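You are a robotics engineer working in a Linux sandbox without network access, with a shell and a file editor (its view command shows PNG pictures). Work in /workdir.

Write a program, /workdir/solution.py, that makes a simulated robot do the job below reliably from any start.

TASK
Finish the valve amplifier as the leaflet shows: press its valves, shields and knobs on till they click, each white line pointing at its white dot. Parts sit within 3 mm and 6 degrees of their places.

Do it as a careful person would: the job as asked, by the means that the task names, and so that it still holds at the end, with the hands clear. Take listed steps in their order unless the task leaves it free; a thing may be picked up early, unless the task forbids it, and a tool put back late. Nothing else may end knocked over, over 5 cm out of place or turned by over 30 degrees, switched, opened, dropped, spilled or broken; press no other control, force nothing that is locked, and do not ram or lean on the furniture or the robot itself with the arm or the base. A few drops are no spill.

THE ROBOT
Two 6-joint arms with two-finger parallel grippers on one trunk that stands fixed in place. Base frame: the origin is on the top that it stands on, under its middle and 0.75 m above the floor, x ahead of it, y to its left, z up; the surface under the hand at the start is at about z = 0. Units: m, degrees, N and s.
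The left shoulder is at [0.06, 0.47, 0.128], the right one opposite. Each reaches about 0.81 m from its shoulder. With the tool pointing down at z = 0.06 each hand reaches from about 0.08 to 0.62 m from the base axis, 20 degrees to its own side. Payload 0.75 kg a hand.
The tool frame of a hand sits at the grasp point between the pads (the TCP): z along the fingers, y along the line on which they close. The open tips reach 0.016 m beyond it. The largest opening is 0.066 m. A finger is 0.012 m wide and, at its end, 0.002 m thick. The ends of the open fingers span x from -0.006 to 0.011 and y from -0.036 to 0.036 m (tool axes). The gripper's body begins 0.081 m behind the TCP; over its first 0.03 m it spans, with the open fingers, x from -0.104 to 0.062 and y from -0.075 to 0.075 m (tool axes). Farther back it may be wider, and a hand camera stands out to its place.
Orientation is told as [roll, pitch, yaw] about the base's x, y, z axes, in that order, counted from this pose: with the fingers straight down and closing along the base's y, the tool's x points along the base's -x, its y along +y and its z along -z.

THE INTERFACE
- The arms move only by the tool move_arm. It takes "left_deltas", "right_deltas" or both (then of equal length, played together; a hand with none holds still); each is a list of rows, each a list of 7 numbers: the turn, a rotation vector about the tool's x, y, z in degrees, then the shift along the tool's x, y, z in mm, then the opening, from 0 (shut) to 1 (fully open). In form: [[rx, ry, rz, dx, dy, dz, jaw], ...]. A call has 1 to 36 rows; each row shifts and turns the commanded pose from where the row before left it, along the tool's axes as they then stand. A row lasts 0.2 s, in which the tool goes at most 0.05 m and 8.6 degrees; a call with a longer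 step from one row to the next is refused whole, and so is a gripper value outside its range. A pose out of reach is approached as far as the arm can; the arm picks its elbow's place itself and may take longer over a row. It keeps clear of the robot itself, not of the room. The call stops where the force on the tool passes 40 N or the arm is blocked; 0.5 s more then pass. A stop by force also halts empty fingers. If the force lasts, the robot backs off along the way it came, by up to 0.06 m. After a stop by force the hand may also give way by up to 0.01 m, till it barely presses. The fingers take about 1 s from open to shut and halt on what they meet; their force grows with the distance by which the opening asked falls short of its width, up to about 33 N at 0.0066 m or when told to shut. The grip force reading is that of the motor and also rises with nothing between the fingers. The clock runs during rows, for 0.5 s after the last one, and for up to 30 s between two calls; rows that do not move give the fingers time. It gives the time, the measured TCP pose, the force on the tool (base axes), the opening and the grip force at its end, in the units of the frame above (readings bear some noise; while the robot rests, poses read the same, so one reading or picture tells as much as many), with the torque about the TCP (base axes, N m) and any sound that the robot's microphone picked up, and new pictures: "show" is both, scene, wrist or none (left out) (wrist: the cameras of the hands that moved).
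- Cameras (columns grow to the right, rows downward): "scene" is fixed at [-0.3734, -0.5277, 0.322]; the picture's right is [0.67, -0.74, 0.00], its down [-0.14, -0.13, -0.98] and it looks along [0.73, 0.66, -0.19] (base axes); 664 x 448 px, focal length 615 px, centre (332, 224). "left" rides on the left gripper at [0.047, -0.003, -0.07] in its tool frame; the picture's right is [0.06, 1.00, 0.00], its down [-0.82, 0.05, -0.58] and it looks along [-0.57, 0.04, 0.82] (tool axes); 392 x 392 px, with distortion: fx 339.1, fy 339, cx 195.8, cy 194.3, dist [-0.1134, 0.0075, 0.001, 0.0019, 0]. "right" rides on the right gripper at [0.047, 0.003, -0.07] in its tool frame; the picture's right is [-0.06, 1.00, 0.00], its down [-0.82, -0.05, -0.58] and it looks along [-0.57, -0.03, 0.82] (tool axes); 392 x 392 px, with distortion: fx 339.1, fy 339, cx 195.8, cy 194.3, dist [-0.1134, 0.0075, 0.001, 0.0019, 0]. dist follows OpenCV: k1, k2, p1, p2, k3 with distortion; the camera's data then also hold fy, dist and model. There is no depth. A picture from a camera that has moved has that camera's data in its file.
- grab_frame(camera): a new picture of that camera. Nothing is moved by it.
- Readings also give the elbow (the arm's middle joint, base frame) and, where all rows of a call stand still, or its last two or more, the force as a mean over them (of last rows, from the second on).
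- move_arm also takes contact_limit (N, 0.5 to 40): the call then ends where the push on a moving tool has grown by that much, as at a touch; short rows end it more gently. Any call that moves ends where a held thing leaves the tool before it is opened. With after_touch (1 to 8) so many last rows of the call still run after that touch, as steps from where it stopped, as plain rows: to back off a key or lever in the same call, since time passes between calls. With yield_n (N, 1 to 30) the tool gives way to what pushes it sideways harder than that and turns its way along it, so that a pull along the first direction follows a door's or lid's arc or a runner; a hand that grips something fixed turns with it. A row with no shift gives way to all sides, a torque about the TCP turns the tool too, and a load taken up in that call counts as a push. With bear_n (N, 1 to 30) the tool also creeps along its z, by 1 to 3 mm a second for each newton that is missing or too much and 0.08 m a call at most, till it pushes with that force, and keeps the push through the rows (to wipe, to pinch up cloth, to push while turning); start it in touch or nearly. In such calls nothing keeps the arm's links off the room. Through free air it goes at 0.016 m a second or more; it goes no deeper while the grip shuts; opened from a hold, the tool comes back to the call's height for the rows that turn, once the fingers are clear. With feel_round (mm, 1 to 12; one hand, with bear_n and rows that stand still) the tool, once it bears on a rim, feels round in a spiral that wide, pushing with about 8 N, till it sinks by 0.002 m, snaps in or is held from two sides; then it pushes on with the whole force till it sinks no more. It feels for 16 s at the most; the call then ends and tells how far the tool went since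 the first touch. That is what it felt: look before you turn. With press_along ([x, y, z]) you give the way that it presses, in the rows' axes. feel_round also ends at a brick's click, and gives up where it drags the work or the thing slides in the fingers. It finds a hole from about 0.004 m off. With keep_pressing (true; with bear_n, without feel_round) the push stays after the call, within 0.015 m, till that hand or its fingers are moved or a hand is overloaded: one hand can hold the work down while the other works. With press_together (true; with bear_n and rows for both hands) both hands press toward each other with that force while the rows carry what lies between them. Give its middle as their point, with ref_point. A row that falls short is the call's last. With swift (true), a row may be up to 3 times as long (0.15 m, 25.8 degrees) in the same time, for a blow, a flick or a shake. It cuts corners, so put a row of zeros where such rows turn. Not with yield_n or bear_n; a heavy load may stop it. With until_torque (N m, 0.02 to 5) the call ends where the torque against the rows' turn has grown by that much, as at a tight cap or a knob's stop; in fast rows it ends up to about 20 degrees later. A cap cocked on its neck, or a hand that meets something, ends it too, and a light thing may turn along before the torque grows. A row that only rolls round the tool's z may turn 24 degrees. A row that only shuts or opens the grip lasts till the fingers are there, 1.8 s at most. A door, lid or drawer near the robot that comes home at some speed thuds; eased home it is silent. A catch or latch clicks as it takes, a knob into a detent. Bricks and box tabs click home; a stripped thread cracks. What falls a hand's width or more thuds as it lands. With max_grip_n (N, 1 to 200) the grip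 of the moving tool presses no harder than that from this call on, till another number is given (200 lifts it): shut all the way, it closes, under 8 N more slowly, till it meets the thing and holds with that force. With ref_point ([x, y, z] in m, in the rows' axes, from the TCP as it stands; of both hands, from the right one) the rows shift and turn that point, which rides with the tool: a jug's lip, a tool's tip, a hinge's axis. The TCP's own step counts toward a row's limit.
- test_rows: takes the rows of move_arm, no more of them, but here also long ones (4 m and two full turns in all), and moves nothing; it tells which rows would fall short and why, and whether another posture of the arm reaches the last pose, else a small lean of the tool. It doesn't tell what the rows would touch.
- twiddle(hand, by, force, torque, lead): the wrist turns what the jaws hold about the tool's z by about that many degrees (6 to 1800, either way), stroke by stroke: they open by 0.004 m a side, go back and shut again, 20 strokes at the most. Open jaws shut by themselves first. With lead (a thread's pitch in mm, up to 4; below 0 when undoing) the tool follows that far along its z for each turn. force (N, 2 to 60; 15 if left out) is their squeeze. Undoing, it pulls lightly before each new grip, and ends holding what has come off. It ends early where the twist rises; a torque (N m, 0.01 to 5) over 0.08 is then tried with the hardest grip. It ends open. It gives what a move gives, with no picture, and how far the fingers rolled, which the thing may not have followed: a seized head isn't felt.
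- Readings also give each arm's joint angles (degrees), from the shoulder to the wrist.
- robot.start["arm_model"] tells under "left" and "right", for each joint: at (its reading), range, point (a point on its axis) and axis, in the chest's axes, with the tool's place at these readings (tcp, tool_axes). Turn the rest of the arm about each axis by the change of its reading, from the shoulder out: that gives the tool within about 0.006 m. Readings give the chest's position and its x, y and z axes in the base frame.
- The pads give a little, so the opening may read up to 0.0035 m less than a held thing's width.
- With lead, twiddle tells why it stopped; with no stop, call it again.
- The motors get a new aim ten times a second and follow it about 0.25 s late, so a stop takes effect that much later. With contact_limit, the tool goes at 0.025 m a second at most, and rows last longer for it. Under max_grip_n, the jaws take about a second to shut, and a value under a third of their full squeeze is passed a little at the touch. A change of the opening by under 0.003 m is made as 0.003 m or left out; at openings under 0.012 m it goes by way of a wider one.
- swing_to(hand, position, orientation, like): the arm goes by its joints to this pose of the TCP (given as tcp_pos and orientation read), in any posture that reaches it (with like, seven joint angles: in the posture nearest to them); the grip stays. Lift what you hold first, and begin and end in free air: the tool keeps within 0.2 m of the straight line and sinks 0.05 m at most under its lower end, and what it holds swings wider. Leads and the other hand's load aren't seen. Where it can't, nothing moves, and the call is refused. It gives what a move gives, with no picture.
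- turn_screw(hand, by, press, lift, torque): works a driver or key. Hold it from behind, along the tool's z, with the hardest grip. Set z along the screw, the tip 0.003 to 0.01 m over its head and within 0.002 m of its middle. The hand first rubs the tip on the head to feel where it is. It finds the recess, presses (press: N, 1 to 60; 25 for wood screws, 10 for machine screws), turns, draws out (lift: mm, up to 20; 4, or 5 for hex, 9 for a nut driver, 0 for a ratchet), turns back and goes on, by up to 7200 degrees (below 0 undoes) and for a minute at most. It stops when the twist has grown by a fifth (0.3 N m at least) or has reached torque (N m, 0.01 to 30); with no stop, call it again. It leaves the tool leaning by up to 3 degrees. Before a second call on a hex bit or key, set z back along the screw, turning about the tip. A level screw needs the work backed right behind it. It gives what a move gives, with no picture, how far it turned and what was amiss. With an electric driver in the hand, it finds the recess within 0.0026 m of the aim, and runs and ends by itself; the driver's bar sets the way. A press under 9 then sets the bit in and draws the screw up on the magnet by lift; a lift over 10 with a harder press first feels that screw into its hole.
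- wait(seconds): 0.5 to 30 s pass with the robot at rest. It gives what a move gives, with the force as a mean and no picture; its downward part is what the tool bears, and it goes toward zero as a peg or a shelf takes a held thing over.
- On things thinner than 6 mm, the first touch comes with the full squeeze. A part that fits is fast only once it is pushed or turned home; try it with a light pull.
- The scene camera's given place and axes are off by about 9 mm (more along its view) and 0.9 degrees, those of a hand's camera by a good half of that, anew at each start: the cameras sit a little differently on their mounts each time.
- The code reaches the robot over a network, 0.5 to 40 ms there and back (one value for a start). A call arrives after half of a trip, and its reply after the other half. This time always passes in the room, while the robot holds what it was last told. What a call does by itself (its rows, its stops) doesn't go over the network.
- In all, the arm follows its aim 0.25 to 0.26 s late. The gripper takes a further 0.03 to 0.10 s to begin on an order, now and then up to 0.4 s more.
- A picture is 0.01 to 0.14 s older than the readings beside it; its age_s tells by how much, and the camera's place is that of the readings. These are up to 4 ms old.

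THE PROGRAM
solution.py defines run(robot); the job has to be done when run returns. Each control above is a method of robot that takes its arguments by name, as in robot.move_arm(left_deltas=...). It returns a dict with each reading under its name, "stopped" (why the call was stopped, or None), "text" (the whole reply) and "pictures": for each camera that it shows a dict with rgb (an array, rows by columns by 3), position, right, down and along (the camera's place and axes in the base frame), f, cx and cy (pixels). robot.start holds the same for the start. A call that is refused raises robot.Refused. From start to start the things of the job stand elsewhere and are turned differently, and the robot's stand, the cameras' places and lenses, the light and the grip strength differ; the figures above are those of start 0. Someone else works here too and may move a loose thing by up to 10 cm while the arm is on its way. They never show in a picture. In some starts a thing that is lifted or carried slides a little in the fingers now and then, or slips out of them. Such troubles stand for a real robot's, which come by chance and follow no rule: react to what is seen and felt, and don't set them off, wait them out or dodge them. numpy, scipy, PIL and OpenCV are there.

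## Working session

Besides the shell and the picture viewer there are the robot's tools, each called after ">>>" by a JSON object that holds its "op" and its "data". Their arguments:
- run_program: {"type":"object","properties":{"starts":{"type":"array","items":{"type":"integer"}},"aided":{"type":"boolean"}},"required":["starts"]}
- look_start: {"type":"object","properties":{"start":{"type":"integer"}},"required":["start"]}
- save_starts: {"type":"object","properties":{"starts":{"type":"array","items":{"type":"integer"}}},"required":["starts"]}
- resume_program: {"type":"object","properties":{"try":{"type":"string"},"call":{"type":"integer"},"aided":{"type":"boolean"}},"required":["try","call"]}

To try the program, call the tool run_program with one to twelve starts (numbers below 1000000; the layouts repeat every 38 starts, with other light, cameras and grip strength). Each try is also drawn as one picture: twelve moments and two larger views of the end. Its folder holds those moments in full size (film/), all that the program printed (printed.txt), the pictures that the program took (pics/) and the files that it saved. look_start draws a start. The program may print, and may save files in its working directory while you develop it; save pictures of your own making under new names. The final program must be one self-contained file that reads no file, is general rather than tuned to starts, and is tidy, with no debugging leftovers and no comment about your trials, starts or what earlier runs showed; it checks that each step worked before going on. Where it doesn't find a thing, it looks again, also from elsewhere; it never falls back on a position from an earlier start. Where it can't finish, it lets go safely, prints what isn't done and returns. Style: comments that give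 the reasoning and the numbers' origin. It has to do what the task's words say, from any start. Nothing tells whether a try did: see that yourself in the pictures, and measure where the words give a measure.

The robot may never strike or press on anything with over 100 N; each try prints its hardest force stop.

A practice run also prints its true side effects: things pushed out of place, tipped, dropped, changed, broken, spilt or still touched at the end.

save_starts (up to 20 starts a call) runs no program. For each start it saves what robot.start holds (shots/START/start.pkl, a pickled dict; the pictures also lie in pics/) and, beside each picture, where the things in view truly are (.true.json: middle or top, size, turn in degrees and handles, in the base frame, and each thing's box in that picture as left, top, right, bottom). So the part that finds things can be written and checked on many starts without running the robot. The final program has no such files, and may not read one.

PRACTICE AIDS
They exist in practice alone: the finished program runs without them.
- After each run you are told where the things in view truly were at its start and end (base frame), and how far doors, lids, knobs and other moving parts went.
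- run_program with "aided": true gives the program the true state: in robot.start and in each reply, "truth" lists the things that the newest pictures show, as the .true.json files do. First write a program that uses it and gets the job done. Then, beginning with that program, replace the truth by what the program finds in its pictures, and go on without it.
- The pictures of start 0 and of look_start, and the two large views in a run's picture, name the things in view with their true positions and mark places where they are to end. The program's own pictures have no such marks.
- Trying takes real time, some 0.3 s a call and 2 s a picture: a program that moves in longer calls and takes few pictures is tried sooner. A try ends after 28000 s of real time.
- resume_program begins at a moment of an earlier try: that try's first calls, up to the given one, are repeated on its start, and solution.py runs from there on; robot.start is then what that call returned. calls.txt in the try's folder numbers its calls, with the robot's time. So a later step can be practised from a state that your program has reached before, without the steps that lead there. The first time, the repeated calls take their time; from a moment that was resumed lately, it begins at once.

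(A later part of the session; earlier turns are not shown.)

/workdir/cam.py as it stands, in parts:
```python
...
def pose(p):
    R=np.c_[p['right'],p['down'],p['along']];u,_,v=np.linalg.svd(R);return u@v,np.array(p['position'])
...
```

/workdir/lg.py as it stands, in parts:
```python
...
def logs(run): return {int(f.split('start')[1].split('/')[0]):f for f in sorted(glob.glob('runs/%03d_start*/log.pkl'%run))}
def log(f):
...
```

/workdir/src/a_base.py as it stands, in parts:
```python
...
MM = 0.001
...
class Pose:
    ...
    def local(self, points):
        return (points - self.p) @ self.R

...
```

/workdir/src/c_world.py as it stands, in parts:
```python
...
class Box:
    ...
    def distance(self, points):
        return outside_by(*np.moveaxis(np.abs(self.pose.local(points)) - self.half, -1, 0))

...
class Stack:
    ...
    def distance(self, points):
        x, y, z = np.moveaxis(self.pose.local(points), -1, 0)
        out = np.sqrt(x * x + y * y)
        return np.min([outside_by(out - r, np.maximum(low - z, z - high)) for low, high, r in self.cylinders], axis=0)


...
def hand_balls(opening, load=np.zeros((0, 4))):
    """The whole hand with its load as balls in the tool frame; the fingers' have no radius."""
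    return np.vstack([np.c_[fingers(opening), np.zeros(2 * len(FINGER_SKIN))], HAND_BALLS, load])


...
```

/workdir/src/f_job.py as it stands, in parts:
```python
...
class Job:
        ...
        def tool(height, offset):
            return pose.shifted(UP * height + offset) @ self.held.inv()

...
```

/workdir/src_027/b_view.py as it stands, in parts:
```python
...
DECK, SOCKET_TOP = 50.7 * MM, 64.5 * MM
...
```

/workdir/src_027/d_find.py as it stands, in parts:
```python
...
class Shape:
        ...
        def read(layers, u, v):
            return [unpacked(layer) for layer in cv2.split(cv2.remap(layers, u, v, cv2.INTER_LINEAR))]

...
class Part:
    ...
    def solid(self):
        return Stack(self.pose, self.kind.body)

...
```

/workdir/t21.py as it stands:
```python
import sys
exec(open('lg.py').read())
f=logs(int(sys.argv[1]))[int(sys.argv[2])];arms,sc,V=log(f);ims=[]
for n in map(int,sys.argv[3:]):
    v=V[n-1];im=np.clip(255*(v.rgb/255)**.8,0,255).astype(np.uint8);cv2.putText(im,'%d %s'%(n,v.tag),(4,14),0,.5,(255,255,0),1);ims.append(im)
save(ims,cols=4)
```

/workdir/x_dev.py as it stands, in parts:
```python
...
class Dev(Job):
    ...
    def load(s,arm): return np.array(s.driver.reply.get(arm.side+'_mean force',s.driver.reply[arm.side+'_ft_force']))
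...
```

>>> {"op": "run_program", "data": {"starts": [0,1,4,31,8,12], "aided": true}}

```text
start 0: the program ran to its end; ended at 1774 s after 872 calls; force stops 0; side effects: none; picture: runs/033_start0/film.png
truly, at the start (base frame, m): valve amplifier middle [0.272, 0.054, 0.051], turned -92.0 degrees; short valve middle [0.186, 0.321, 0.015], turned 172.0 degrees; short valve middle [0.268, 0.238, 0.045], turned -95.0 degrees; tall valve middle [0.36, 0.426, 0.015], turned -106.0 degrees; tall valve middle [0.338, 0.232, 0.058], turned -95.0 degrees; valve shield middle [0.337, -0.159, 0.027], turned 156.0 degrees; valve shield middle [0.352, -0.262, 0.019], turned -90.0 degrees; pointer knob middle [0.207, -0.119, 0.017], turned -117.0 degrees; pointer knob middle [0.257, -0.117, 0.017], turned -168.0 degrees; pointer knob middle [0.223, -0.233, 0.017], turned -47.0 degrees; amplifier leaflet middle [0.541, -0.011, 0.133], turned -92.0 degrees; knob board middle [0.274, -0.167, 0.004], turned -86.0 degrees; valve board middle [0.306, 0.266, 0.012], turned -95.0 degrees; red plug middle [0.262, -0.291, 0.007], turned 90.0 degrees; red patch lead middle [0.391, -0.312, 0.003]; red plug middle [0.262, -0.333, 0.007], turned 90.0 degrees
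truly, at the end (base frame, m): valve amplifier middle [0.272, 0.054, 0.051], turned -92.0 degrees; tall valve middle [0.267, -0.021, 0.099], turned -94.0 degrees; tall valve middle [0.269, 0.028, 0.099], turned -91.0 degrees; valve shield middle [0.271, 0.079, 0.088], turned 73.0 degrees; valve shield middle [0.273, 0.129, 0.088], turned -47.0 degrees; pointer knob middle [0.214, 0.118, 0.061], turned -97.0 degrees; pointer knob middle [0.212, 0.056, 0.061], turned -92.0 degrees; pointer knob middle [0.21, -0.006, 0.061], turned -92.0 degrees; synthesizer tune knob middle [0.358, -0.496, 0.064], turned to 135.0 degrees (shut 0.0, open 270.0); synthesizer speed knob middle [0.358, -0.552, 0.064], turned to 135.0 degrees (shut 0.0, open 270.0); synthesizer decay knob middle [0.358, -0.608, 0.064], turned to 135.0 degrees (shut 0.0, open 270.0); patch synthesizer middle [0.302, -0.58, 0.029], turned -90.0 degrees; green plug middle [0.262, -0.416, 0.007], turned 90.0 degrees; orange t-shirt middle [0.403, 0.503, 0.028], its own corners (two of the hem, then the upper outer ends) [[0.465, 0.524, 0.001], [0.398, 0.507, 0.002], [0.308, 0.581, 0.001], [0.444, 0.458, 0.001]], the middle of its top edge [0.306, 0.51, 0.009], 17% lying open; green plug middle [0.262, -0.374, 0.007], turned 90.0 degrees; synthesizer level knob middle [0.358, -0.664, 0.064], turned to 135.0 degrees (shut 0.0, open 270.0)
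truly, parts that move: synthesizer tune knob turns from 0 (shut) to 270 (open) degrees: 135 at the start, 135 to 135 on the way, 135 at the end; synthesizer speed knob turns from 0 (shut) to 270 (open) degrees: 135 at the start, 135 to 135 on the way, 135 at the end; synthesizer decay knob turns from 0 (shut) to 270 (open) degrees: 135 at the start, 135 to 135 on the way, 135 at the end; synthesizer level knob turns from 0 (shut) to 270 (open) degrees: 135 at the start, 135 to 135 on the way, 135 at the end
Setback: a tall valve is not where it was.
Setback: the fingers met something beside a shield.
END fitted 9 cpu 178 MB 487

start 1: the program ran to its end; ended at 2045 s after 1061 calls; force stops 0; side effects: none; picture: runs/033_start1/film.png
truly, at the start (base frame, m): valve amplifier middle [0.305, 0.05, 0.051], turned -90.0 degrees; short valve middle [0.218, 0.381, 0.015], turned 97.0 degrees; short valve middle [0.279, 0.187, 0.015], turned -82.0 degrees; tall valve middle [0.33, 0.296, 0.058], turned -90.0 degrees; tall valve middle [0.345, 0.18, 0.049], turned 75.0 degrees; valve shield middle [0.373, -0.128, 0.026], turned 3.0 degrees; valve shield middle [0.319, -0.218, 0.027], turned 65.0 degrees; pointer knob middle [0.232, -0.122, 0.017], turned -92.0 degrees; pointer knob middle [0.285, -0.084, 0.011], turned 177.0 degrees; pointer knob middle [0.207, -0.188, 0.017], turned -43.0 degrees; knob board middle [0.286, -0.163, 0.004], turned -92.0 degrees; valve board middle [0.295, 0.265, 0.012], turned -90.0 degrees; red plug middle [0.262, -0.291, 0.007], turned 90.0 degrees; amplifier leaflet middle [0.574, 0.167, 0.133], turned -87.0 degrees; red patch lead middle [0.391, -0.312, 0.003]; red plug middle [0.262, -0.333, 0.007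], turned 90.0 degrees
truly, at the end (base frame, m): valve amplifier middle [0.305, 0.05, 0.051], turned -90.0 degrees; short valve middle [0.303, 0.075, 0.086], turned -93.0 degrees; short valve middle [0.303, 0.125, 0.086], turned -91.0 degrees; tall valve middle [0.303, 0.024, 0.1], turned -83.0 degrees; tall valve middle [0.303, -0.025, 0.099], turned -92.0 degrees; valve shield middle [0.303, 0.125, 0.088], turned 8.0 degrees; valve shield middle [0.303, 0.075, 0.088], turned -58.0 degrees; pointer knob middle [0.245, 0.05, 0.061], turned -90.0 degrees; pointer knob middle [0.245, -0.012, 0.061], turned -90.0 degrees; pointer knob middle [0.245, 0.112, 0.061], turned -90.0 degrees; synthesizer tune knob middle [0.358, -0.496, 0.064], turned to 135.0 degrees (shut 0.0, open 270.0); synthesizer speed knob middle [0.358, -0.552, 0.064], turned to 135.0 degrees (shut 0.0, open 270.0); synthesizer decay knob middle [0.358, -0.608, 0.064], turned to 135.0 degrees (shut 0.0, open 270.0); patch synthesizer middle [0.302, -0.58, 0.029], turned -90.0 degrees; orange t-shirt middle [0.384, 0.518, 0.032], its own corners (two of the hem, then the upper outer ends) [[0.464, 0.523, 0.001], [0.394, 0.511, 0.001], [0.331, 0.614, 0.001], [0.438, 0.457, 0.001]], the middle of its top edge [0.304, 0.53, 0.009], 17% lying open; green plug middle [0.262, -0.416, 0.007], turned 90.0 degrees
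truly, parts that move: synthesizer tune knob turns from 0 (shut) to 270 (open) degrees: 135 at the start, 135 to 135 on the way, 135 at the end; synthesizer speed knob turns from 0 (shut) to 270 (open) degrees: 135 at the start, 135 to 135 on the way, 135 at the end; synthesizer decay knob turns from 0 (shut) to 270 (open) degrees: 135 at the start, 135 to 135 on the way, 135 at the end
Setback: a fitted part has popped out.
Not certain: a part may have come loose again.
END fitted 9 cpu 178 MB 519

start 4: the program ran to its end; ended at 1397 s after 713 calls; force stops 0; side effects: none; picture: runs/033_start4/film.png
truly, at the start (base frame, m): valve amplifier middle [0.306, 0.058, 0.051], turned -19.0 degrees; short valve middle [0.26, 0.296, 0.045], turned -90.0 degrees; short valve middle [0.26, 0.234, 0.045], turned -90.0 degrees; tall valve middle [0.33, 0.296, 0.058], turned -90.0 degrees; tall valve middle [0.33, 0.234, 0.058], turned -90.0 degrees; valve shield middle [0.361, -0.161, 0.046], turned -94.0 degrees; valve shield middle [0.356, -0.229, 0.046], turned -94.0 degrees; pointer knob middle [0.237, -0.163, 0.017], turned 163.0 degrees; pointer knob middle [0.297, -0.191, 0.017], turned -94.0 degrees; pointer knob middle [0.205, -0.204, 0.011], turned 89.0 degrees; knob board middle [0.309, -0.192, 0.004], turned -94.0 degrees; valve board middle [0.295, 0.265, 0.012], turned -90.0 degrees; amplifier leaflet middle [0.595, 0.032, 0.133], turned -85.0 degrees; red plug middle [0.262, -0.291, 0.007], turned 90.0 degrees; red patch lead middle [0.392, -0.312, 0.003]; red plug middle [0.262, -0.333, 0.007], turned 90.0 degrees
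truly, at the end (base frame, m): valve amplifier middle [0.306, 0.059, 0.051], turned -19.0 degrees; short valve middle [0.234, 0.081, 0.086], turned -18.0 degrees; tall valve middle [0.376, 0.032, 0.099], turned -17.0 degrees; tall valve middle [0.33, 0.048, 0.099], turned -19.0 degrees; valve shield middle [0.234, 0.081, 0.088], turned -122.0 degrees; valve shield middle [0.282, 0.065, 0.088], turned -113.0 degrees; pointer knob middle [0.286, 0.002, 0.061], turned -19.0 degrees; pointer knob middle [0.228, 0.022, 0.061], turned -19.0 degrees; pointer knob middle [0.345, -0.019, 0.061], turned -20.0 degrees; synthesizer tune knob middle [0.358, -0.496, 0.064], turned to 135.0 degrees (shut 0.0, open 270.0); synthesizer speed knob middle [0.358, -0.552, 0.064], turned to 135.0 degrees (shut 0.0, open 270.0); synthesizer decay knob middle [0.358, -0.608, 0.064], turned to 135.0 degrees (shut 0.0, open 270.0); patch synthesizer middle [0.302, -0.58, 0.029], turned -90.0 degrees; green plug middle [0.262, -0.416, 0.007], turned 90.0 degrees; green plug middle [0.262, -0.374, 0.007], turned 90.0 degrees; synthesizer level knob middle [0.358, -0.664, 0.064], turned to 135.0 degrees (shut 0.0, open 270.0)
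truly, parts that move: synthesizer tune knob turns from 0 (shut) to 270 (open) degrees: 135 at the start, 135 to 135 on the way, 135 at the end; synthesizer speed knob turns from 0 (shut) to 270 (open) degrees: 135 at the start, 135 to 135 on the way, 135 at the end; synthesizer decay knob turns from 0 (shut) to 270 (open) degrees: 135 at the start, 135 to 135 on the way, 135 at the end; synthesizer level knob turns from 0 (shut) to 270 (open) degrees: 135 at the start, 135 to 135 on the way, 135 at the end
END fitted 9 cpu 109 MB 477

start 31: the program ran to its end; ended at 1562 s after 759 calls; force stops 0; side effects: none; picture: runs/033_start31/film.png
truly, at the start (base frame, m): valve amplifier middle [0.301, 0.107, 0.051], turned -16.0 degrees; short valve middle [0.266, 0.421, 0.015], turned -4.0 degrees; short valve middle [0.262, 0.284, 0.045], turned -90.0 degrees; tall valve middle [0.333, 0.345, 0.058], turned -90.0 degrees; tall valve middle [0.332, 0.283, 0.058], turned -90.0 degrees; valve shield middle [0.361, -0.074, 0.026], turned -137.0 degrees; valve shield middle [0.308, -0.149, 0.026], turned 110.0 degrees; pointer knob middle [0.254, -0.065, 0.017], turned 109.0 degrees; pointer knob middle [0.289, -0.126, 0.017], turned -85.0 degrees; pointer knob middle [0.235, -0.157, 0.017], turned -80.0 degrees; knob board middle [0.301, -0.125, 0.004], turned -85.0 degrees; valve board middle [0.298, 0.314, 0.012], turned -90.0 degrees; red plug middle [0.262, -0.241, 0.007], turned 90.0 degrees; amplifier leaflet middle [0.554, 0.052, 0.133], turned -91.0 degrees; red plug middle [0.262, -0.283, 0.007], turned 90.0 degrees; red patch lead middle [0.392, -0.262, 0.003]
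truly, at the end (base frame, m): valve amplifier middle [0.301, 0.107, 0.051], turned -16.0 degrees; tall valve middle [0.373, 0.085, 0.099], turned -15.0 degrees; tall valve middle [0.326, 0.098, 0.099], turned -15.0 degrees; valve shield middle [0.228, 0.125, 0.088], turned 86.0 degrees; valve shield middle [0.277, 0.112, 0.088], turned 7.0 degrees; pointer knob middle [0.285, 0.049, 0.061], turned -16.0 degrees; pointer knob middle [0.225, 0.066, 0.061], turned -15.0 degrees; pointer knob middle [0.345, 0.033, 0.061], turned -16.0 degrees; synthesizer tune knob middle [0.358, -0.446, 0.064], turned to 135.0 degrees (shut 0.0, open 270.0); synthesizer speed knob middle [0.358, -0.502, 0.064], turned to 135.0 degrees (shut 0.0, open 270.0); synthesizer decay knob middle [0.358, -0.558, 0.064], turned to 135.0 degrees (shut 0.0, open 270.0); patch synthesizer middle [0.302, -0.53, 0.029], turned -90.0 degrees; synthesizer level knob middle [0.358, -0.614, 0.064], turned to 135.0 degrees (shut 0.0, open 270.0); orange t-shirt middle [0.384, 0.569, 0.034], its own corners (two of the hem, then the upper outer ends) [[0.464, 0.573, 0.001], [0.393, 0.561, 0.001], [0.331, 0.664, 0.001], [0.438, 0.508, 0.001]], the middle of its top edge [0.304, 0.581, 0.01], 17% lying open; green plug middle [0.262, -0.366, 0.007], turned 90.0 degrees; valve board middle [0.294, 0.315, 0.012], turned -91.0 degrees
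truly, parts that move: synthesizer tune knob turns from 0 (shut) to 270 (open) degrees: 135 at the start, 135 to 135 on the way, 135 at the end; synthesizer speed knob turns from 0 (shut) to 270 (open) degrees: 135 at the start, 135 to 135 on the way, 135 at the end; synthesizer decay knob turns from 0 (shut) to 270 (open) degrees: 135 at the start, 135 to 135 on the way, 135 at the end; synthesizer level knob turns from 0 (shut) to 270 (open) degrees: 135 at the start, 135 to 135 on the way, 135 at the end
Setback: a knob is not where it was.
END fitted 9 cpu 137 MB 495

start 8: the program ran to its end; ended at 3118 s after 1613 calls; force stops 0; side effects: none; picture: runs/033_start8/film.png
truly, at the start (base frame, m): valve amplifier middle [0.305, 0.15, 0.051], turned -90.0 degrees; short valve middle [0.204, 0.403, 0.015], turned 172.0 degrees; short valve middle [0.285, 0.286, 0.038], turned 165.0 degrees; tall valve middle [0.329, 0.531, 0.015], turned -92.0 degrees; tall valve middle [0.379, 0.29, 0.015], turned -65.0 degrees; valve shield middle [0.388, -0.051, 0.024], turned 60.0 degrees; valve shield middle [0.343, -0.109, 0.046], turned -93.0 degrees; pointer knob middle [0.242, -0.03, 0.017], turned -93.0 degrees; pointer knob middle [0.293, 0.015, 0.011], turned -12.0 degrees; pointer knob middle [0.247, -0.075, 0.017], turned 5.0 degrees; synthesizer speed knob middle [0.358, -0.452, 0.064], turned to 135.0 degrees (shut 0.0, open 270.0); synthesizer decay knob middle [0.358, -0.508, 0.064], turned to 135.0 degrees (shut 0.0, open 270.0); synthesizer tune knob middle [0.358, -0.396, 0.064], turned to 135.0 degrees (shut 0.0, open 270.0); synthesizer level knob middle [0.358, -0.564, 0.064], turned to 135.0 degrees (shut 0.0, open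 270.0); patch synthesizer middle [0.302, -0.48, 0.029], turned -90.0 degrees; green patch lead middle [0.391, -0.295, 0.003]
truly, at the end (base frame, m): valve amplifier middle [0.302, 0.151, 0.051], turned -92.0 degrees; tall valve middle [0.298, 0.076, 0.099], turned -91.0 degrees; tall valve middle [0.3, 0.125, 0.099], turned -93.0 degrees; pointer knob middle [0.244, 0.214, 0.061], turned -91.0 degrees; pointer knob middle [0.241, 0.09, 0.061], turned -88.0 degrees; pointer knob middle [0.242, 0.152, 0.061], turned -91.0 degrees; knob board middle [0.295, -0.073, 0.004], turned -93.0 degrees; synthesizer speed knob middle [0.358, -0.452, 0.064], turned to 135.0 degrees (shut 0.0, open 270.0); synthesizer decay knob middle [0.358, -0.508, 0.064], turned to 135.0 degrees (shut 0.0, open 270.0); synthesizer tune knob middle [0.358, -0.396, 0.064], turned to 135.0 degrees (shut 0.0, open 270.0); synthesizer level knob middle [0.358, -0.564, 0.064], turned to 135.0 degrees (shut 0.0, open 270.0); valve board middle [0.296, 0.365, 0.012], turned -90.0 degrees; patch synthesizer middle [0.302, -0.48, 0.029], turned -90.0 degrees; red plug middle [0.262, -0.191, 0.007], turned 90.0 degrees; amplifier leaflet middle [0.574, 0.14, 0.133], turned -89.0 degrees; red patch lead middle [0.391, -0.212, 0.003]
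truly, parts that move: synthesizer speed knob turns from 0 (shut) to 270 (open) degrees: 135 at the start, 135 to 135 on the way, 135 at the end; synthesizer decay knob turns from 0 (shut) to 270 (open) degrees: 135 at the start, 135 to 135 on the way, 135 at the end; synthesizer tune knob turns from 0 (shut) to 270 (open) degrees: 135 at the start, 135 to 135 on the way, 135 at the end; synthesizer level knob turns from 0 (shut) to 270 (open) degrees: 135 at the start, 135 to 135 on the way, 135 at the end; window handle turns from 0 (shut) to 90 (open) degrees: 0 at the start, 0 to 0 on the way, 0 at the end
Setback: a short valve is not where it was.
Setback: a knob doesn't go in.
Setback: a knob has slipped out.
Setback: a knob doesn't click.
Setback: a knob doesn't click.
Setback: a knob doesn't click.
END fitted 8 cpu 297 MB 504

start 12: the program ran to its end; ended at 2356 s after 1297 calls; force stops 0; side effects: none; picture: runs/033_start12/film.png
truly, at the start (base frame, m): valve amplifier middle [0.305, -0.05, 0.051], turned -90.0 degrees; short valve middle [0.26, 0.196, 0.045], turned -90.0 degrees; short valve middle [0.301, 0.085, 0.038], turned 148.0 degrees; tall valve middle [0.33, 0.196, 0.058], turned -90.0 degrees; tall valve middle [0.373, 0.08, 0.015], turned -84.0 degrees; valve shield middle [0.355, -0.251, 0.027], turned -153.0 degrees; valve shield middle [0.358, -0.371, 0.019], turned -82.0 degrees; pointer knob middle [0.245, -0.209, 0.017], turned -37.0 degrees; pointer knob middle [0.295, -0.279, 0.017], turned -85.0 degrees; pointer knob middle [0.237, -0.322, 0.017], turned -53.0 degrees; valve board middle [0.295, 0.165, 0.012], turned -90.0 degrees; knob board middle [0.313, -0.258, 0.004], turned -88.0 degrees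; amplifier leaflet middle [0.553, -0.109, 0.133], turned -83.0 degrees; red plug middle [0.262, -0.391, 0.007], turned 90.0 degrees; red plug middle [0.262, -0.433, 0.007], turned 90.0 degrees; red patch lead middle [0.391, -0.412, 0.003]
truly, at the end (base frame, m): valve amplifier middle [0.303, -0.05, 0.051], turned -89.0 degrees; short valve middle [0.3, 0.025, 0.087], turned -98.0 degrees; short valve middle [0.301, -0.025, 0.086], turned -92.0 degrees; tall valve middle [0.301, -0.076, 0.099], turned -92.0 degrees; tall valve middle [0.302, -0.125, 0.099], turned -90.0 degrees; valve shield middle [0.3, 0.025, 0.089], turned 6.0 degrees; valve shield middle [0.301, -0.025, 0.088], turned 134.0 degrees; pointer knob middle [0.245, -0.209, 0.017], turned -37.0 degrees; pointer knob middle [0.282, -0.252, 0.017], turned -81.0 degrees; pointer knob middle [0.242, 0.011, 0.061], turned -88.0 degrees; valve board middle [0.295, 0.165, 0.012], turned -90.0 degrees; knob board middle [0.313, -0.258, 0.004], turned -88.0 degrees; orange t-shirt middle [0.385, 0.419, 0.034], its own corners (two of the hem, then the upper outer ends) [[0.464, 0.423, 0.001], [0.394, 0.411, 0.001], [0.331, 0.514, 0.001], [0.438, 0.357, 0.001]], the middle of its top edge [0.304, 0.431, 0.01], 17% lying open; amplifier leaflet middle [0.553, -0.109, 0.133], turned -83.0 degrees; red plug middle [0.262, -0.391, 0.007], turned 90.0 degrees
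truly, parts that move: synthesizer tune knob turns from 0 (shut) to 270 (open) degrees: 135 at the start, 135 to 135 on the way, 135 at the end; synthesizer speed knob turns from 0 (shut) to 270 (open) degrees: 135 at the start, 135 to 135 on the way, 135 at the end
Setback: a knob doesn't click.
Setback: the fingers met something beside a knob.
Setback: a knob doesn't click.
Setback: the fingers met something beside a knob.
Setback: a knob doesn't click.
Not certain: a part may have come loose again.
Setback: a knob doesn't click.
END fitted 6 cpu 182 MB 471
```

```bash
cd /workdir; grep -n -A12 "tall valve.*GOAL \[307.  27\|plan shield" runs/033_start1/log.txt | grep -v "examine\|pre0" | cut -c1-520 | head -24; echo; echo S12; grep -v "pre0\|examine" runs/033_start12/log.txt | cut -c1-480 | sed -n 3,75p
```

```text
44:1104 142 plan shield right c5.4 r4.6 h59 b7 p42 roll270 g9.4 > GOAL [308.  78.  88.] cpu 125
46-1169 146   HEARD pop
47-1200 146   HEARD pop
48-1204 146    [hover w36.0 e0.5,-0.3,-0.5 t0/1] 66:66.4 58:60.7 53:54.2 46:48.7 41:41.9 34:35.2 27:28.6 21:22.3 14:16.6 9:13.1 <pop> <snap> 8:13.1 8:13.0 <pop> 8:7.4 2:4.9
49-1204 146 SETBACK a fitted part has popped out
50-1233 149    [down w36.0 e0.6,0.3,-0.8 t90/90]
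51-1234 150   put e-1.3,-1.9,0.1 t90/89 
52-1269 151    push left F14:12 F18:19 F22:24 F26:29 F30:34 F33:38 d[ 1.6 -1.8  2.4] e0.0,0.0,0.0 t0/0 y3.0
53-1291 152    push left F14:15 F18:20 F22:26 F26:26 F30:30 F33:35 d[-0.1 -0.2  0.2] e0.0,0.0,0.0 t0/0 y1.0
55:1318 156 plan shield right c5.4 r4.0 h64 b7 p48 roll272 g10.0 > GOAL [308.  78.  88.] cpu 135
57-1388 161    [hover w35.0 e0.4,-0.6,-0.9 t0/1] 66:66.8 59:61.4 53:56.4 48:48.8 41:42.3 34:36.8 29:28.7 21:21.2 13:14.5 6:9.1 2:3.3 [down w35.0 e-0.1,0.6,-0.7 t0/1]
58-1388 162   put e0.0,0.0,-1.0 t0/0 
59-1419 163    push left F14:10 F18:18 F22:24 <snap> F26:27 d[-0.4 -0.1  0.3] e0.0,0.0,0.0 t0/0
61:1455 167 plan shield right c8.7 r5.1 h50 b4 p-59 roll179 g5.8 > UP [172. -76.  38.] cpu 148
63-1506 171    [down w35.1 e-0.4,0.3,0.3 t0/0]
64-1507 172   put e0.2,-0.4,0.0 t0/0 
66:1532 176 plan shield left c1.7 r5.3 h33 b5 p-22 roll199 g5.3 > GOAL [308. 128.  88.] cpu 153
68-1600 181    [hover w35.1 e-0.5,1.1,0.0 t0/0] 66:66.0 58:58.6 51:50.9 43:42.8 35:35.8 28:27.7 20:19.1 11:13.0 5:5.2 [down w35.1 e-0.6,0.5,-0.5 t0/2]
69-1600 182   put e0.0,0.0,-1.0 t0/0 
70-1623 183    push left F14:16 F18:20 <snap> F22:20 d[ 0.9 -0.2  0.4] e0.0,0.0,0.0 t0/0
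72-1651 187 plan knob right c4.0 r3.5 h12 b11 p-21 roll304 g3.8 > GOAL [250. 115.  61.] cpu 156
74-1716 193    [L1.7 c0.36 e-0.1,0.1,-0.1 t0/1 y0.2] 8:10.2 2:8.4 8:10.3 2:1.8 [L7.7 c0.25 e-0.2,-0.2,-0.4 t1/3 y0.1] F14:14 <snap> F18:14 d[-0.2 -0.3 -1.6] [pressed w20.4 e-0.4,-0.5,0.1 t1/0 y-0.5]
75-1716 194   put e0.0,0.0,0.0 t0/0 y0.0 CLICKED
77-1746 198 plan knob right c0.9 r5.2 h10 b12 p4 roll223 g5.8 > GOAL [250.  53.  61.] cpu 161

S12
 448  61 plan short valve left c0.0 r7.2 h37 b-1 p0 roll180 g7.2 > GOAL [294.  24.  86.] cpu 64
 502  68    [L-0.1 c0.99 e-0.3,0.5,-0.6 t0/0 y-1.1] 9:10.6 3:4.7 [L1.4 c0.85 e0.4,-0.1,0.2 t0/0 y-1.1] [L0.5 c0.83 e0.2,-0.1,0.2 t0/0 y0.9] F14:7 F18:18 <snap> F22:21 d[-0.2  0.1 -5.6] [pressed w28.3 e0.0,0.0,-0.3 t0/0 y1.3]
 503  69   put e0.0,-0.0,0.0 t0/0 y1.0 CLICKED
 537  73 plan short valve left c3.5 r5.0 h46 b5 p-17 roll272 g8.6 > UP [251. 195.  45.] cpu 74
 591  78    [hover w26.0 e-4.8,-8.6,10.0 t0/10 y-57.2] 9:3.7 [down w25.7 e-8.1,-15.6,0.9 t1/49]
 592  79   put e0.5,3.2,8.0 t0/91 
 617  83 plan short valve left c7.4 r4.1 h36 b6 p-68 roll271 g7.1 > UP [251. 195.  45.] cpu 80
 670  88    [hover w28.3 e1.1,1.0,0.5 t0/3 y115.9] 9:9.7 2:2.8 [down w28.3 e0.9,1.1,-0.1 t0/2 y115.1]
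 671  89   put e0.5,-0.8,-0.0 t0/0 
 706  93 plan short valve left c0.0 r5.0 h52 b3 p-0 roll179 g5.8 > GOAL [294. -26.  86.] cpu 85
 762 100    [L-0.5 c1.01 e-0.2,0.2,-1.2 t0/0 y-0.3] 9:4.8 [L3.5 c0.92 e0.2,0.3,-1.1 t0/1 y-0.9] [L-0.1 c0.91 e0.5,0.3,-1.2 t0/1 y2.0] F14:9 F18:18 F22:20 <snap> F26:23 d[-0.4  0.7 -8.4] [pressed w26.2 e-0.0,0.1,-1.6 t1/0 y1.9]
 763 101   put e0.0,0.0,0.0 t0/0 y2.0 CLICKED
 791 105 plan tall valve left c3.7 r7.7 h74 b-6 p-17 roll142 g7.7 > GOAL [294. -77.  99.] cpu 90
 851 112    [L-1.1 c0.88 e0.4,-0.2,-0.3 t0/0 y0.8] 9:6.0 2:0.5 [L2.1 c0.85 e0.0,-0.5,-0.2 t0/0 y-0.0] [L-0.2 c0.86 e0.5,0.4,-1.0 t0/0 y1.9] F14:7 F18:20 F22:18 <snap> F26:23 d[-0.7  0.4 -5.1] [pressed w26.7 e-0.4,0.0,-1.1 t1/0 y2.9]
 851 113   put e0.0,-0.0,0.0 t0/0 y3.0 CLICKED
 886 117 plan tall valve left c12.0 r2.7 h80 b12 p60 roll239 g4.6 > UP [321. 133.  58.] cpu 110
 975 122    [hover w26.7 e0.1,2.9,1.3 t0/1 y89.7] 9:13.8 9:13.5 9:8.0 2:0.9 [down w26.7 e0.5,1.7,1.0 t0/0 y88.9]
 976 123   put e2.5,0.2,-0.0 t0/0 
 996 127 plan tall valve left c5.3 r5.1 h40 b-4 p-0 roll14 g5.1 > UP [321. 133.  58.] cpu 120
1060 132    [hover w28.0 e0.3,0.3,-0.6 t0/0 y0.9] 9:10.3 2:9.5 8:9.3 2:3.7 [down w28.0 e0.4,-0.4,-0.3 t0/0 y0.2]
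1061 133   put e-1.5,1.2,-0.0 t0/0 
1081 137 plan tall valve right c1.9 r5.0 h79 b5 p-28 roll189 g5.0 > GOAL [ 294. -126.   99.] cpu 124
1143 143    [L-14.8 c0.00 e0.4,-0.2,-0.8 t0/0 y0.0] 9:9.2 2:2.5 [L-14.8 c0.00 e0.4,0.7,-0.3 t0/0 y-0.1] F14:8 F18:18 <snap> F22:22 d[ 0.3 -0.5 -3.5] [pressed w26.7 e0.6,0.2,-0.8 t0/0 y0.7]
1144 144   put e0.0,0.0,0.0 t0/0 y1.0 CLICKED
1171 148 plan shield right c5.3 r4.6 h63 b10 p39 roll102 g4.8 > GOAL [294. -26.  88.] cpu 131
1258 153    [hover w35.2 e0.4,-0.5,0.9 t0/1] 66:65.0 57:55.3 47:47.4 39:39.0 31:30.2 22:21.9 14:14.9 7:13.7 9:14.1 9:8.9 2:4.0 [down w35.2 e0.4,0.7,0.1 t0/1]
1258 154   put e0.0,0.0,-1.0 t0/0 
1288 155    push right F14:11 F18:19 F22:21 <snap> F26:25 d[-0.2  0.5  2.1] e0.0,0.0,0.0 t0/0
1314 159 plan shield right c6.3 r4.7 h60 b7 p-49 roll279 g6.0 > UP [ 329. -217.   46.] cpu 144
1375 163    [down w35.5 e1.3,0.4,0.6 t0/0]
1376 164   put e0.4,-0.4,0.0 t0/0 
1403 168 plan shield right c0.0 r5.0 h41 b0 p1 roll0 g7.4 > GOAL [294.  24.  88.] cpu 149
1460 173    [hover w36.0 e0.6,-0.4,-0.1 t1/0] 66:61.1 53:46.1 38:33.2 25:20.7 13:12.3 4:5.3 [down w36.0 e-0.5,-0.6,0.0 t0/2]
1461 174   put e0.0,-0.0,-1.0 t0/0 
1489 175    push left F14:13 F18:18 F22:18 <snap> F26:22 d[-0.2  0.   1.9] e0.0,-0.0,0.0 t0/0
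1515 179 plan knob right c0.2 r4.9 h10 b10 p6 roll223 g8.4 > GOAL [236.  11.  61.] cpu 154
1734 184   HEARD pop
1743 186   HEARD snap, pop
1754 187    [L16.5 c1.21 e-0.1,-0.0,0.4 t0/1 y-16.1] [L-0.1 c1.21 e0.3,-0.5,0.5 t0/1 y-0.2] 8:10.7 3:9.7 8:11.9 8:11.8 8:8.5 2:6.4 8:11.8 8:10.2 2:9.7 8:10.5 2:9.1 8:12.0 8:12.0 8:11.8 8:11.8 8:11.8 8:11.8 8:11.9 8:9.8 2:7.2 8:10.7 8:9.0 <pop> <snap> 2:4.4 [L0.9 c1.22 e0.0,0.4,0.1 t1/1 y-1.2] [L0.3 c1.23 e0.0,0.5,0.3 t0/1 y-0.3] F14:9 <snap, pop> F18:17 F22:23 F26:30 F30:27 F33:32 d[-0.6 -0.3 -7.2] [pressed w19.5 e-0.6,0.0,-0.9 t0/0 y-2.0]
1754 188   put e0.0,-0.0,0.0 t0/0 y-3.0 
1780 189    push right F14:10 F18:18 F22:22 F26:25 F30:29 F33:33 d[1.5 1.1 3.7] e0.0,-0.0,0.0 t0/0 y-3.0
1802 190    push right F14:11 F18:18 F22:21 F26:22 F30:31 F33:31 d[1.5 1.5 5. ] e0.0,-0.0,0.0 t0/0 y-3.0
1802 190 SETBACK a knob doesn't click
1832 194 plan knob right c0.4 r5.0 h11 b9 p5 roll221 g9.4 > GOAL [236.  11.  61.] cpu 162
1876 199 SETBACK the fingers met something beside a knob
1899 203 plan knob right c0.4 r4.6 h9 b10 p6 roll221 g9.3 > GOAL [236.  11.  61.] cpu 166
1923 205   MOVED valve amplifier [ 8. -3. 15.] 3.0
1926 206   MOVED valve amplifier [ -7.   1. -11.] -2.0
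1928 207   MOVED valve amplifier [-3.  1. -4.] 0.0
1954 211    [L6.1 c1.14 e-0.7,0.1,1.8 t2/3 y-6.1] [L3.0 c1.20 e-0.9,0.4,3.2 t3/0 y-3.5] 8:3.5 [L1.5 c1.06 e-0.4,-0.1,3.4 t2/0 y-1.9] [L0.5 c1.07 e-0.4,-0.0,3.5 t2/0 y-0.1] F14:12 F18:20 F22:21 F26:25 F30:27 F33:26 d[ 0.6  0.1 -6.5] [pressed w20.0 e0.1,0.0,-2.9 t3/0 y-4.3]
1955 212   put e3.0,2.0,0.0 t0/0 y-4.0 
1980 213    push right F14:9 F18:17 F22:20 F26:24 F30:31 F33:32 d[ 1.3 -0.7  2.3] e3.0,2.0,0.0 t0/0 y-4.0
2002 214    push right F14:8 F18:18 F22:21 F26:27 F30:28 F33:28 d[0.5 1.2 5.2] e3.0,2.0,0.0 t0/0 y-4.0
2002 214 SETBACK a knob doesn't click
2033 218 plan knob right c0.3 r4.7 h12 b8 p7 roll223 g8.2 > GOAL [236.  11.  61.] cpu 171
2050 219 SETBACK the fingers met something beside a knob
2086 223 plan knob right c0.4 r4.5 h10 b11 p6 roll224 g5.0 > GOAL [236.  11.  61.] cpu 174
2106 225   MOVED valve amplifier [ 4. -3. 10.] 2.0
2110 226   MOVED valve amplifier [ 0.  2. -3.] -1.0
2120 227   MOVED valve amplifier [-4.  1. -7.] -1.0
2135 230    [L3.4 c1.10 e-0.2,0.1,1.3 t1/5 y-3.2] 8:1.8 [L3.7 c1.21 e-0.6,-0.0,1.8 t1/0 y-3.8] [L0.7 c1.22 e-0.6,-0.0,1.8 t1/0 y-0.6] F14:9 F18:17 F22:18 F26:24 F30:25 F33:25 d[-0.2  0.3 -5.3] [pressed w20.3 e-0.8,0.2,-3.5 t1/0 y-7.0]
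2136 231   put e3.0,2.0,0.0 t0/0 y-8.0 
2163 232    push right F14:12 F18:17 F22:20 F26:25 F30:28 F33:31 d[-0.2 -1.1  1.9] e3.0,2.0,0.0 t0/0 y-8.0
2185 233    push right F14:14 F18:18 F22:21 F26:28 F30:28 F33:34 d[-0.3  0.1  2.2] e3.0,2.0,0.0 t0/0 y-8.0
2185 233 SETBACK a knob doesn't click
2188 233   HEARD pop
2220 237 plan knob right c0.5 r4.5 h9 b10 p5 roll221 g6.1 > GOAL [236.  11.  61.] cpu 178
2276 243   MOVED valve amplifier [ 3. -3. 10.] 2.0
2280 244   MOVED valve amplifier [-1.  2. -4.] -1.0
2282 245   MOVED valve amplifier [-4.  0. -6.] 0.0
2292 246   MOVED valve amplifier [2. 2. 0.] -1.0
2305 248    [L6.0 c1.09 e0.2,-0.1,2.8 t2/4 y-5.8] [L3.1 c1.06 e-0.2,0.2,3.3 t3/0 y-3.4] 8:4.2 [L-0.5 c1.01 e-0.1,0.2,4.1 t1/0 y0.1] F14:9 F18:16 F22:20 F26:23 F30:26 F33:26 d[ 0.3  0.1 -2.3] [pressed w20.5 e0.1,0.4,1.8 t1/0 y-2.8]
2306 249   put e3.0,1.0,0.0 t0/0 y-2.0 
```

```bash
cd /workdir; export OMP_NUM_THREADS=1 OPENBLAS_NUM_THREADS=1; cat > t28.py <<'EOF'
import sys
exec(open('lg.py').read())
np.set_printoptions(precision=1,suppress=True,linewidth=200)
run,s,t0,t1=map(int,sys.argv[1:5]);f=logs(run)[s];arms,sc,V=log(f);D=pickle.load(open(f,'rb'))
v=[v for v,d in zip(V,D['V']) if d['t']<=t1][-1]
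for m in D['M']:
    if t0<=m['t1']<=t1 and m['who2']=='sink':
        a=arms[m['side']];T=a.tool(m['q1']);W=a.tool(m['path'][-1]);B=hand_balls(m['w']);P=T@B[:,:3];o=[]
        for p in v.parts:
            if p.pose.p[2]>DECK:
                d=p.solid().distance(P)-B[:,3];k=d.argmin()
                if d[k]<.025:
                    sk=T.local(p.pose@p.kind.skin);j=np.linalg.norm(sk-B[k,:3],axis=1).argmin()
                    o.append('%s d%.0f ball%s pt%s'%(p.kind.name[:5],d[k]/MM,(B[k]/MM).round(),(sk[j]/MM).round()))
        print('%.0f'%m['t1'],'z%.1f'%(T.p[2]/MM),'err',(T.p-W.p)/MM,'F',m['F'],' | '.join(o))
EOF
python3 t28.py 33 1 1150 1204; python3 t28.py 33 12 1560 1740 | awk 'NR%3==1'; python3 t21.py 33 12 183 184 186 187
```

```text
1154 z178.4 err [ 1.  -0.2  0.4] F [3.2 5.6 0.9] 
1156 z172.8 err [ 0.6 -0.5  2.3] F [-0.3 -0.9  0. ] 
1157 z166.2 err [-0.5 -0.   1.4] F [-6.4 -8.1 -3.6] 
1158 z160.7 err [-0.6  0.1  2.5] F [-3.7 -5.6 -2. ] tall  d22 ball[-20. -21. -26.   0.] pt[-39. -15. -16.]
1160 z153.9 err [-1.2 -0.6  1.2] F [-4.3 -5.4 -0.2] tall  d17 ball[-20. -21. -26.   0.] pt[-34. -14. -21.] | short d23 ball[-3. 18. 16.  0.] pt[-18.   5.  28.]
1161 z147.2 err [-0.2  1.   1.2] F [0.4 1.8 0. ] tall  d12 ball[-20. -21. -26.   0.] pt[-31. -19. -22.] | short d19 ball[ -3. -18.  16.   0.] pt[-13.  -4.  24.] | tall  d23 ball[ -98.    0. -112.   32.] pt[-82. -19. -62.]
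1163 z140.6 err [0.1 0.3 1.4] F [-1.5 -2.2 -0.6] tall  d6 ball[-20. -21. -26.   0.] pt[-26. -19. -26.] | short d14 ball[ -3. -18.  16.   0.] pt[-10.  -9.  23.] | tall  d21 ball[ -98.    0. -112.   32.] pt[-79. -23. -68.]
1164 z134.3 err [0.2 0.7 1.7] F [ 1.5  3.1 -0.8] tall  d2 ball[-20. -21. -26.   0.] pt[-21. -22. -25.] | short d9 ball[ -3. -18.  16.   0.] pt[ -8. -14.  22.] | tall  d18 ball[ -74.    0. -118.   32.] pt[-73. -19. -72.]
1165 z128.7 err [-0.9  1.3  2.3] F [3.  3.  0.9] tall  d1 ball[-20. -21. -26.   0.] pt[-18. -21. -30.] | short d5 ball[-3. 18. 16.  0.] pt[-7. 14. 16.] | short d25 ball[ 8. 18. 16.  0.] pt[18. 17. 38.] | tall  d13 ball[ -74.    0. -118.   32.] pt[-70. -18. -76.]
1167 z125.8 err [-2.1  1.8  5.2] F [1.8 3.9 2.1] tall  d-2 ball[-25. -22. -37.   0.] pt[-24. -20. -38.] | short d3 ball[-4. 18. 13.  0.] pt[-5. 15. 13.] | short d23 ball[ 8. 18. 16.  0.] pt[20. 18. 36.] | tall  d10 ball[ -74.    0. -118.   32.] pt[-69. -16. -79.]
1168 z125.1 err [-2.4  2.5  7.5] F [2.8 3.5 6.1] tall  d-2 ball[-25. -22. -37.   0.] pt[-23. -25. -39.] | short d3 ball[-4. 18. 13.  0.] pt[-5. 15. 12.] | short d22 ball[ 8. 18. 16.  0.] pt[20. 18. 35.] | tall  d8 ball[ -74.    0. -118.   32.] pt[-68. -16. -81.]
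1177 z127.9 err [-1.5  2.3  7.8] F [0.2 2.3 4. ] tall  d0 ball[-25. -22. -37.   0.] pt[-25. -22. -37.] | short d5 ball[ -3. -18.  16.   0.] pt[ -5. -14.  16.] | short d24 ball[ 8. 18. 16.  0.] pt[18. 16. 37.] | tall  d12 ball[ -74.    0. -118.   32.] pt[-70. -19. -78.]
1179 z125.4 err [-2.7  3.   8.3] F [-2.2 -1.1  4.3] tall  d-3 ball[-25. -22. -37.   0.] pt[-24. -20. -40.] | short d4 ball[-4. 18. 13.  0.] pt[-6. 14. 12.] | short d22 ball[ 8. 18. 16.  0.] pt[19. 17. 35.] | tall  d9 ball[ -74.    0. -118.   32.] pt[-68. -16. -81.]
1180 z125.1 err [-2.8  3.2 11. ] F [-0.7  1.5  5.7] tall  d-3 ball[-25. -22. -37.   0.] pt[-24. -20. -40.] | short d4 ball[-4. 18. 13.  0.] pt[-6. 15. 12.] | short d22 ball[ 8. 18. 16.  0.] pt[19. 17. 35.] | tall  d8 ball[ -74.    0. -118.   32.] pt[-68. -16. -82.]
1188 z125.4 err [-1.6  1.8  5.3] F [-1.7 -0.4  0.8] tall  d-3 ball[-25. -22. -37.   0.] pt[-23. -25. -39.] | short d3 ball[-4. 18. 13.  0.] pt[-6. 15. 12.] | short d22 ball[ 8. 18. 16.  0.] pt[19. 18. 35.] | tall  d9 ball[ -74.    0. -118.   32.] pt[-69. -16. -81.]
1190 z125.0 err [-1.7  1.8  7.9] F [2.4 4.8 5.7] tall  d-2 ball[-25. -22. -37.   0.] pt[-23. -25. -39.] | short d3 ball[-4. 18. 13.  0.] pt[-6. 15. 12.] | short d22 ball[ 8. 18. 16.  0.] pt[19. 18. 35.] | tall  d8 ball[ -74.    0. -118.   32.] pt[-68. -16. -81.]
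1199 z124.8 err [-1.5  1.   4.7] F [1.9 5.  2.5] tall  d-3 ball[-25. -22. -37.   0.] pt[-24. -25. -41.] | short d2 ball[-4. 18. 13.  0.] pt[-3. 16. 14.] | short d24 ball[ 8. 18. 16.  0.] pt[21. 14. 36.] | tall  d10 ball[ -74.    0. -118.   32.] pt[-66. -16. -80.]
1200 z119.4 err [-0.5 -1.5  2.4] F [-1.8 -0.2  0.2] tall  d-3 ball[-25. -22. -37.   0.] pt[-25. -25. -36.] | short d3 ball[-3. 18. 16.  0.] pt[-3. 15. 17.] | tall  d10 ball[ -74.    0. -118.   32.] pt[-61. -16. -81.]
1202 z118.4 err [ 0.3 -0.5  4.4] F [-0.2 -1.3  0. ] tall  d-4 ball[-25. -22. -37.   0.] pt[-24. -26. -37.] | short d4 ball[-3. 18. 16.  0.] pt[-3. 14. 16.] | tall  d9 ball[ -74.    0. -118.   32.] pt[-61. -17. -83.]
1203 z116.9 err [ 0.4 -0.1  5.9] F [1.1 1.5 1.6] tall  d-4 ball[-25. -22. -37.   0.] pt[-24. -26. -39.] | short d4 ball[-3. 18. 16.  0.] pt[-2. 14. 15.] | tall  d8 ball[ -48.    0. -116.   30.] pt[-57. -14. -82.]
1567 z83.7 err [1.  2.3 4.4] F [-3.4 -7.3  0.2] short d7 ball[-25.  25. -37.   0.] pt[-29.  28. -32.] | short d21 ball[-25. -15. -37.   0.] pt[-45. -19. -34.] | shiel d11 ball[-28. -15. -48.   0.] pt[-39. -16. -47.] | shiel d-0 ball[-25.  25. -37.   0.] pt[-24.  27. -35.]
1579 z83.6 err [1.  3.  7.3] F [0.1 0.4 4. ] short d9 ball[-25.  25. -37.   0.] pt[-33.  27. -32.] | short d24 ball[-25. -25. -37.   0.] pt[-48. -20. -34.] | shiel d15 ball[-28. -15. -48.   0.] pt[-43. -17. -47.] | shiel d3 ball[-28.  27. -48.   0.] pt[-27.  26. -45.]
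1591 z78.1 err [1.2 2.  7.4] F [0.7 2.2 8.4] short d7 ball[-25.  25. -37.   0.] pt[-31.  26. -38.] | short d20 ball[-28. -15. -48.   0.] pt[-46. -17. -40.] | shiel d13 ball[-28. -15. -48.   0.] pt[-40. -18. -52.] | shiel d-2 ball[-28.  27. -48.   0.] pt[-26.  25. -51.]
1611 z81.9 err [2.1 1.4 2.7] F [0.8 0.8 3. ] short d7 ball[-25.  25. -37.   0.] pt[-32.  25. -34.] | short d22 ball[-25. -15. -37.   0.] pt[-47. -18. -36.] | shiel d13 ball[-28. -15. -48.   0.] pt[-41. -14. -49.] | shiel d1 ball[-28.  27. -48.   0.] pt[-25.  28. -47.]
1623 z82.2 err [-0.3  1.3  3. ] F [-3.6 -7.4 -1.8] short d7 ball[-25.  36. -37.   0.] pt[-31.  36. -34.] | short d21 ball[-25. -15. -37.   0.] pt[-46. -16. -35.] | shiel d12 ball[-28. -15. -48.   0.] pt[-40. -18. -48.] | shiel d1 ball[-28.  27. -48.   0.] pt[-25.  25. -47.]
1635 z84.8 err [-0.2  3.7  5.5] F [-2.8 -4.2  0.9] short d8 ball[-25.  25. -37.   0.] pt[-29.  26. -31.] | short d20 ball[-25. -25. -37.   0.] pt[-44. -21. -33.] | shiel d11 ball[-28. -27. -48.   0.] pt[-39. -22. -46.] | shiel d-1 ball[-25.  25. -37.   0.] pt[-24.  25. -34.]
1647 z83.8 err [-0.2  2.7  7.5] F [-3.9 -9.4  0.2] short d7 ball[-25.  25. -37.   0.] pt[-29.  26. -32.] | short d21 ball[-25. -25. -37.   0.] pt[-45. -21. -34.] | shiel d12 ball[-28. -27. -48.   0.] pt[-39. -23. -47.] | shiel d-0 ball[-25.  25. -37.   0.] pt[-25.  25. -35.]
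1667 z83.7 err [1.4 2.7 4.4] F [0.2 0.  2. ] short d8 ball[-25.  25. -37.   0.] pt[-32.  25. -32.] | short d23 ball[-25. -25. -37.   0.] pt[-47. -22. -34.] | shiel d14 ball[-28. -27. -48.   0.] pt[-42. -24. -47.] | shiel d2 ball[-25.  25. -37.   0.] pt[-27.  23. -36.]
1679 z83.6 err [-0.3  3.4  7.3] F [-0.8 -1.5  5.5] short d11 ball[-25.  25. -37.   0.] pt[-35.  26. -33.] | shiel d17 ball[-28. -27. -48.   0.] pt[-45. -23. -48.] | shiel d3 ball[-28.  27. -48.   0.] pt[-29.  24. -46.]
1699 z83.7 err [1.3 3.3 4.4] F [1.2 2.5 1.8] short d11 ball[-25.  25. -37.   0.] pt[-34.  29. -32.] | shiel d17 ball[-28. -15. -48.   0.] pt[-45. -15. -47.] | shiel d3 ball[-28.  27. -48.   0.] pt[-29.  28. -45.]
1711 z80.0 err [3.3 2.1 6.2] F [ 0.7 -2.   2.2] short d7 ball[-25.  25. -37.   0.] pt[-31.  26. -36.] | short d21 ball[-28. -15. -48.   0.] pt[-46. -16. -38.] | shiel d13 ball[-28. -15. -48.   0.] pt[-41. -18. -51.] | shiel d-1 ball[-28.  27. -48.   0.] pt[-26.  25. -49.]
1723 z82.5 err [2.4 3.3 6.2] F [0.5 2.1 2.6] short d8 ball[-25.  25. -37.   0.] pt[-31.  26. -33.] | short d22 ball[-25. -15. -37.   0.] pt[-46. -16. -35.] | shiel d12 ball[-28. -15. -48.   0.] pt[-40. -18. -48.] | shiel d2 ball[-28.  27. -48.   0.] pt[-26.  25. -46.]
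1734 z79.1 err [-0.3  3.3  5.4] F [-5.6 -9.  -1.3] short d7 ball[-25.  36. -37.   0.] pt[-32.  36. -37.] | short d21 ball[-28. -15. -48.   0.] pt[-46. -16. -39.] | shiel d13 ball[-28. -15. -48.   0.] pt[-41. -17. -52.] | shiel d-2 ball[-28.  27. -48.   0.] pt[-26.  26. -50.]
```

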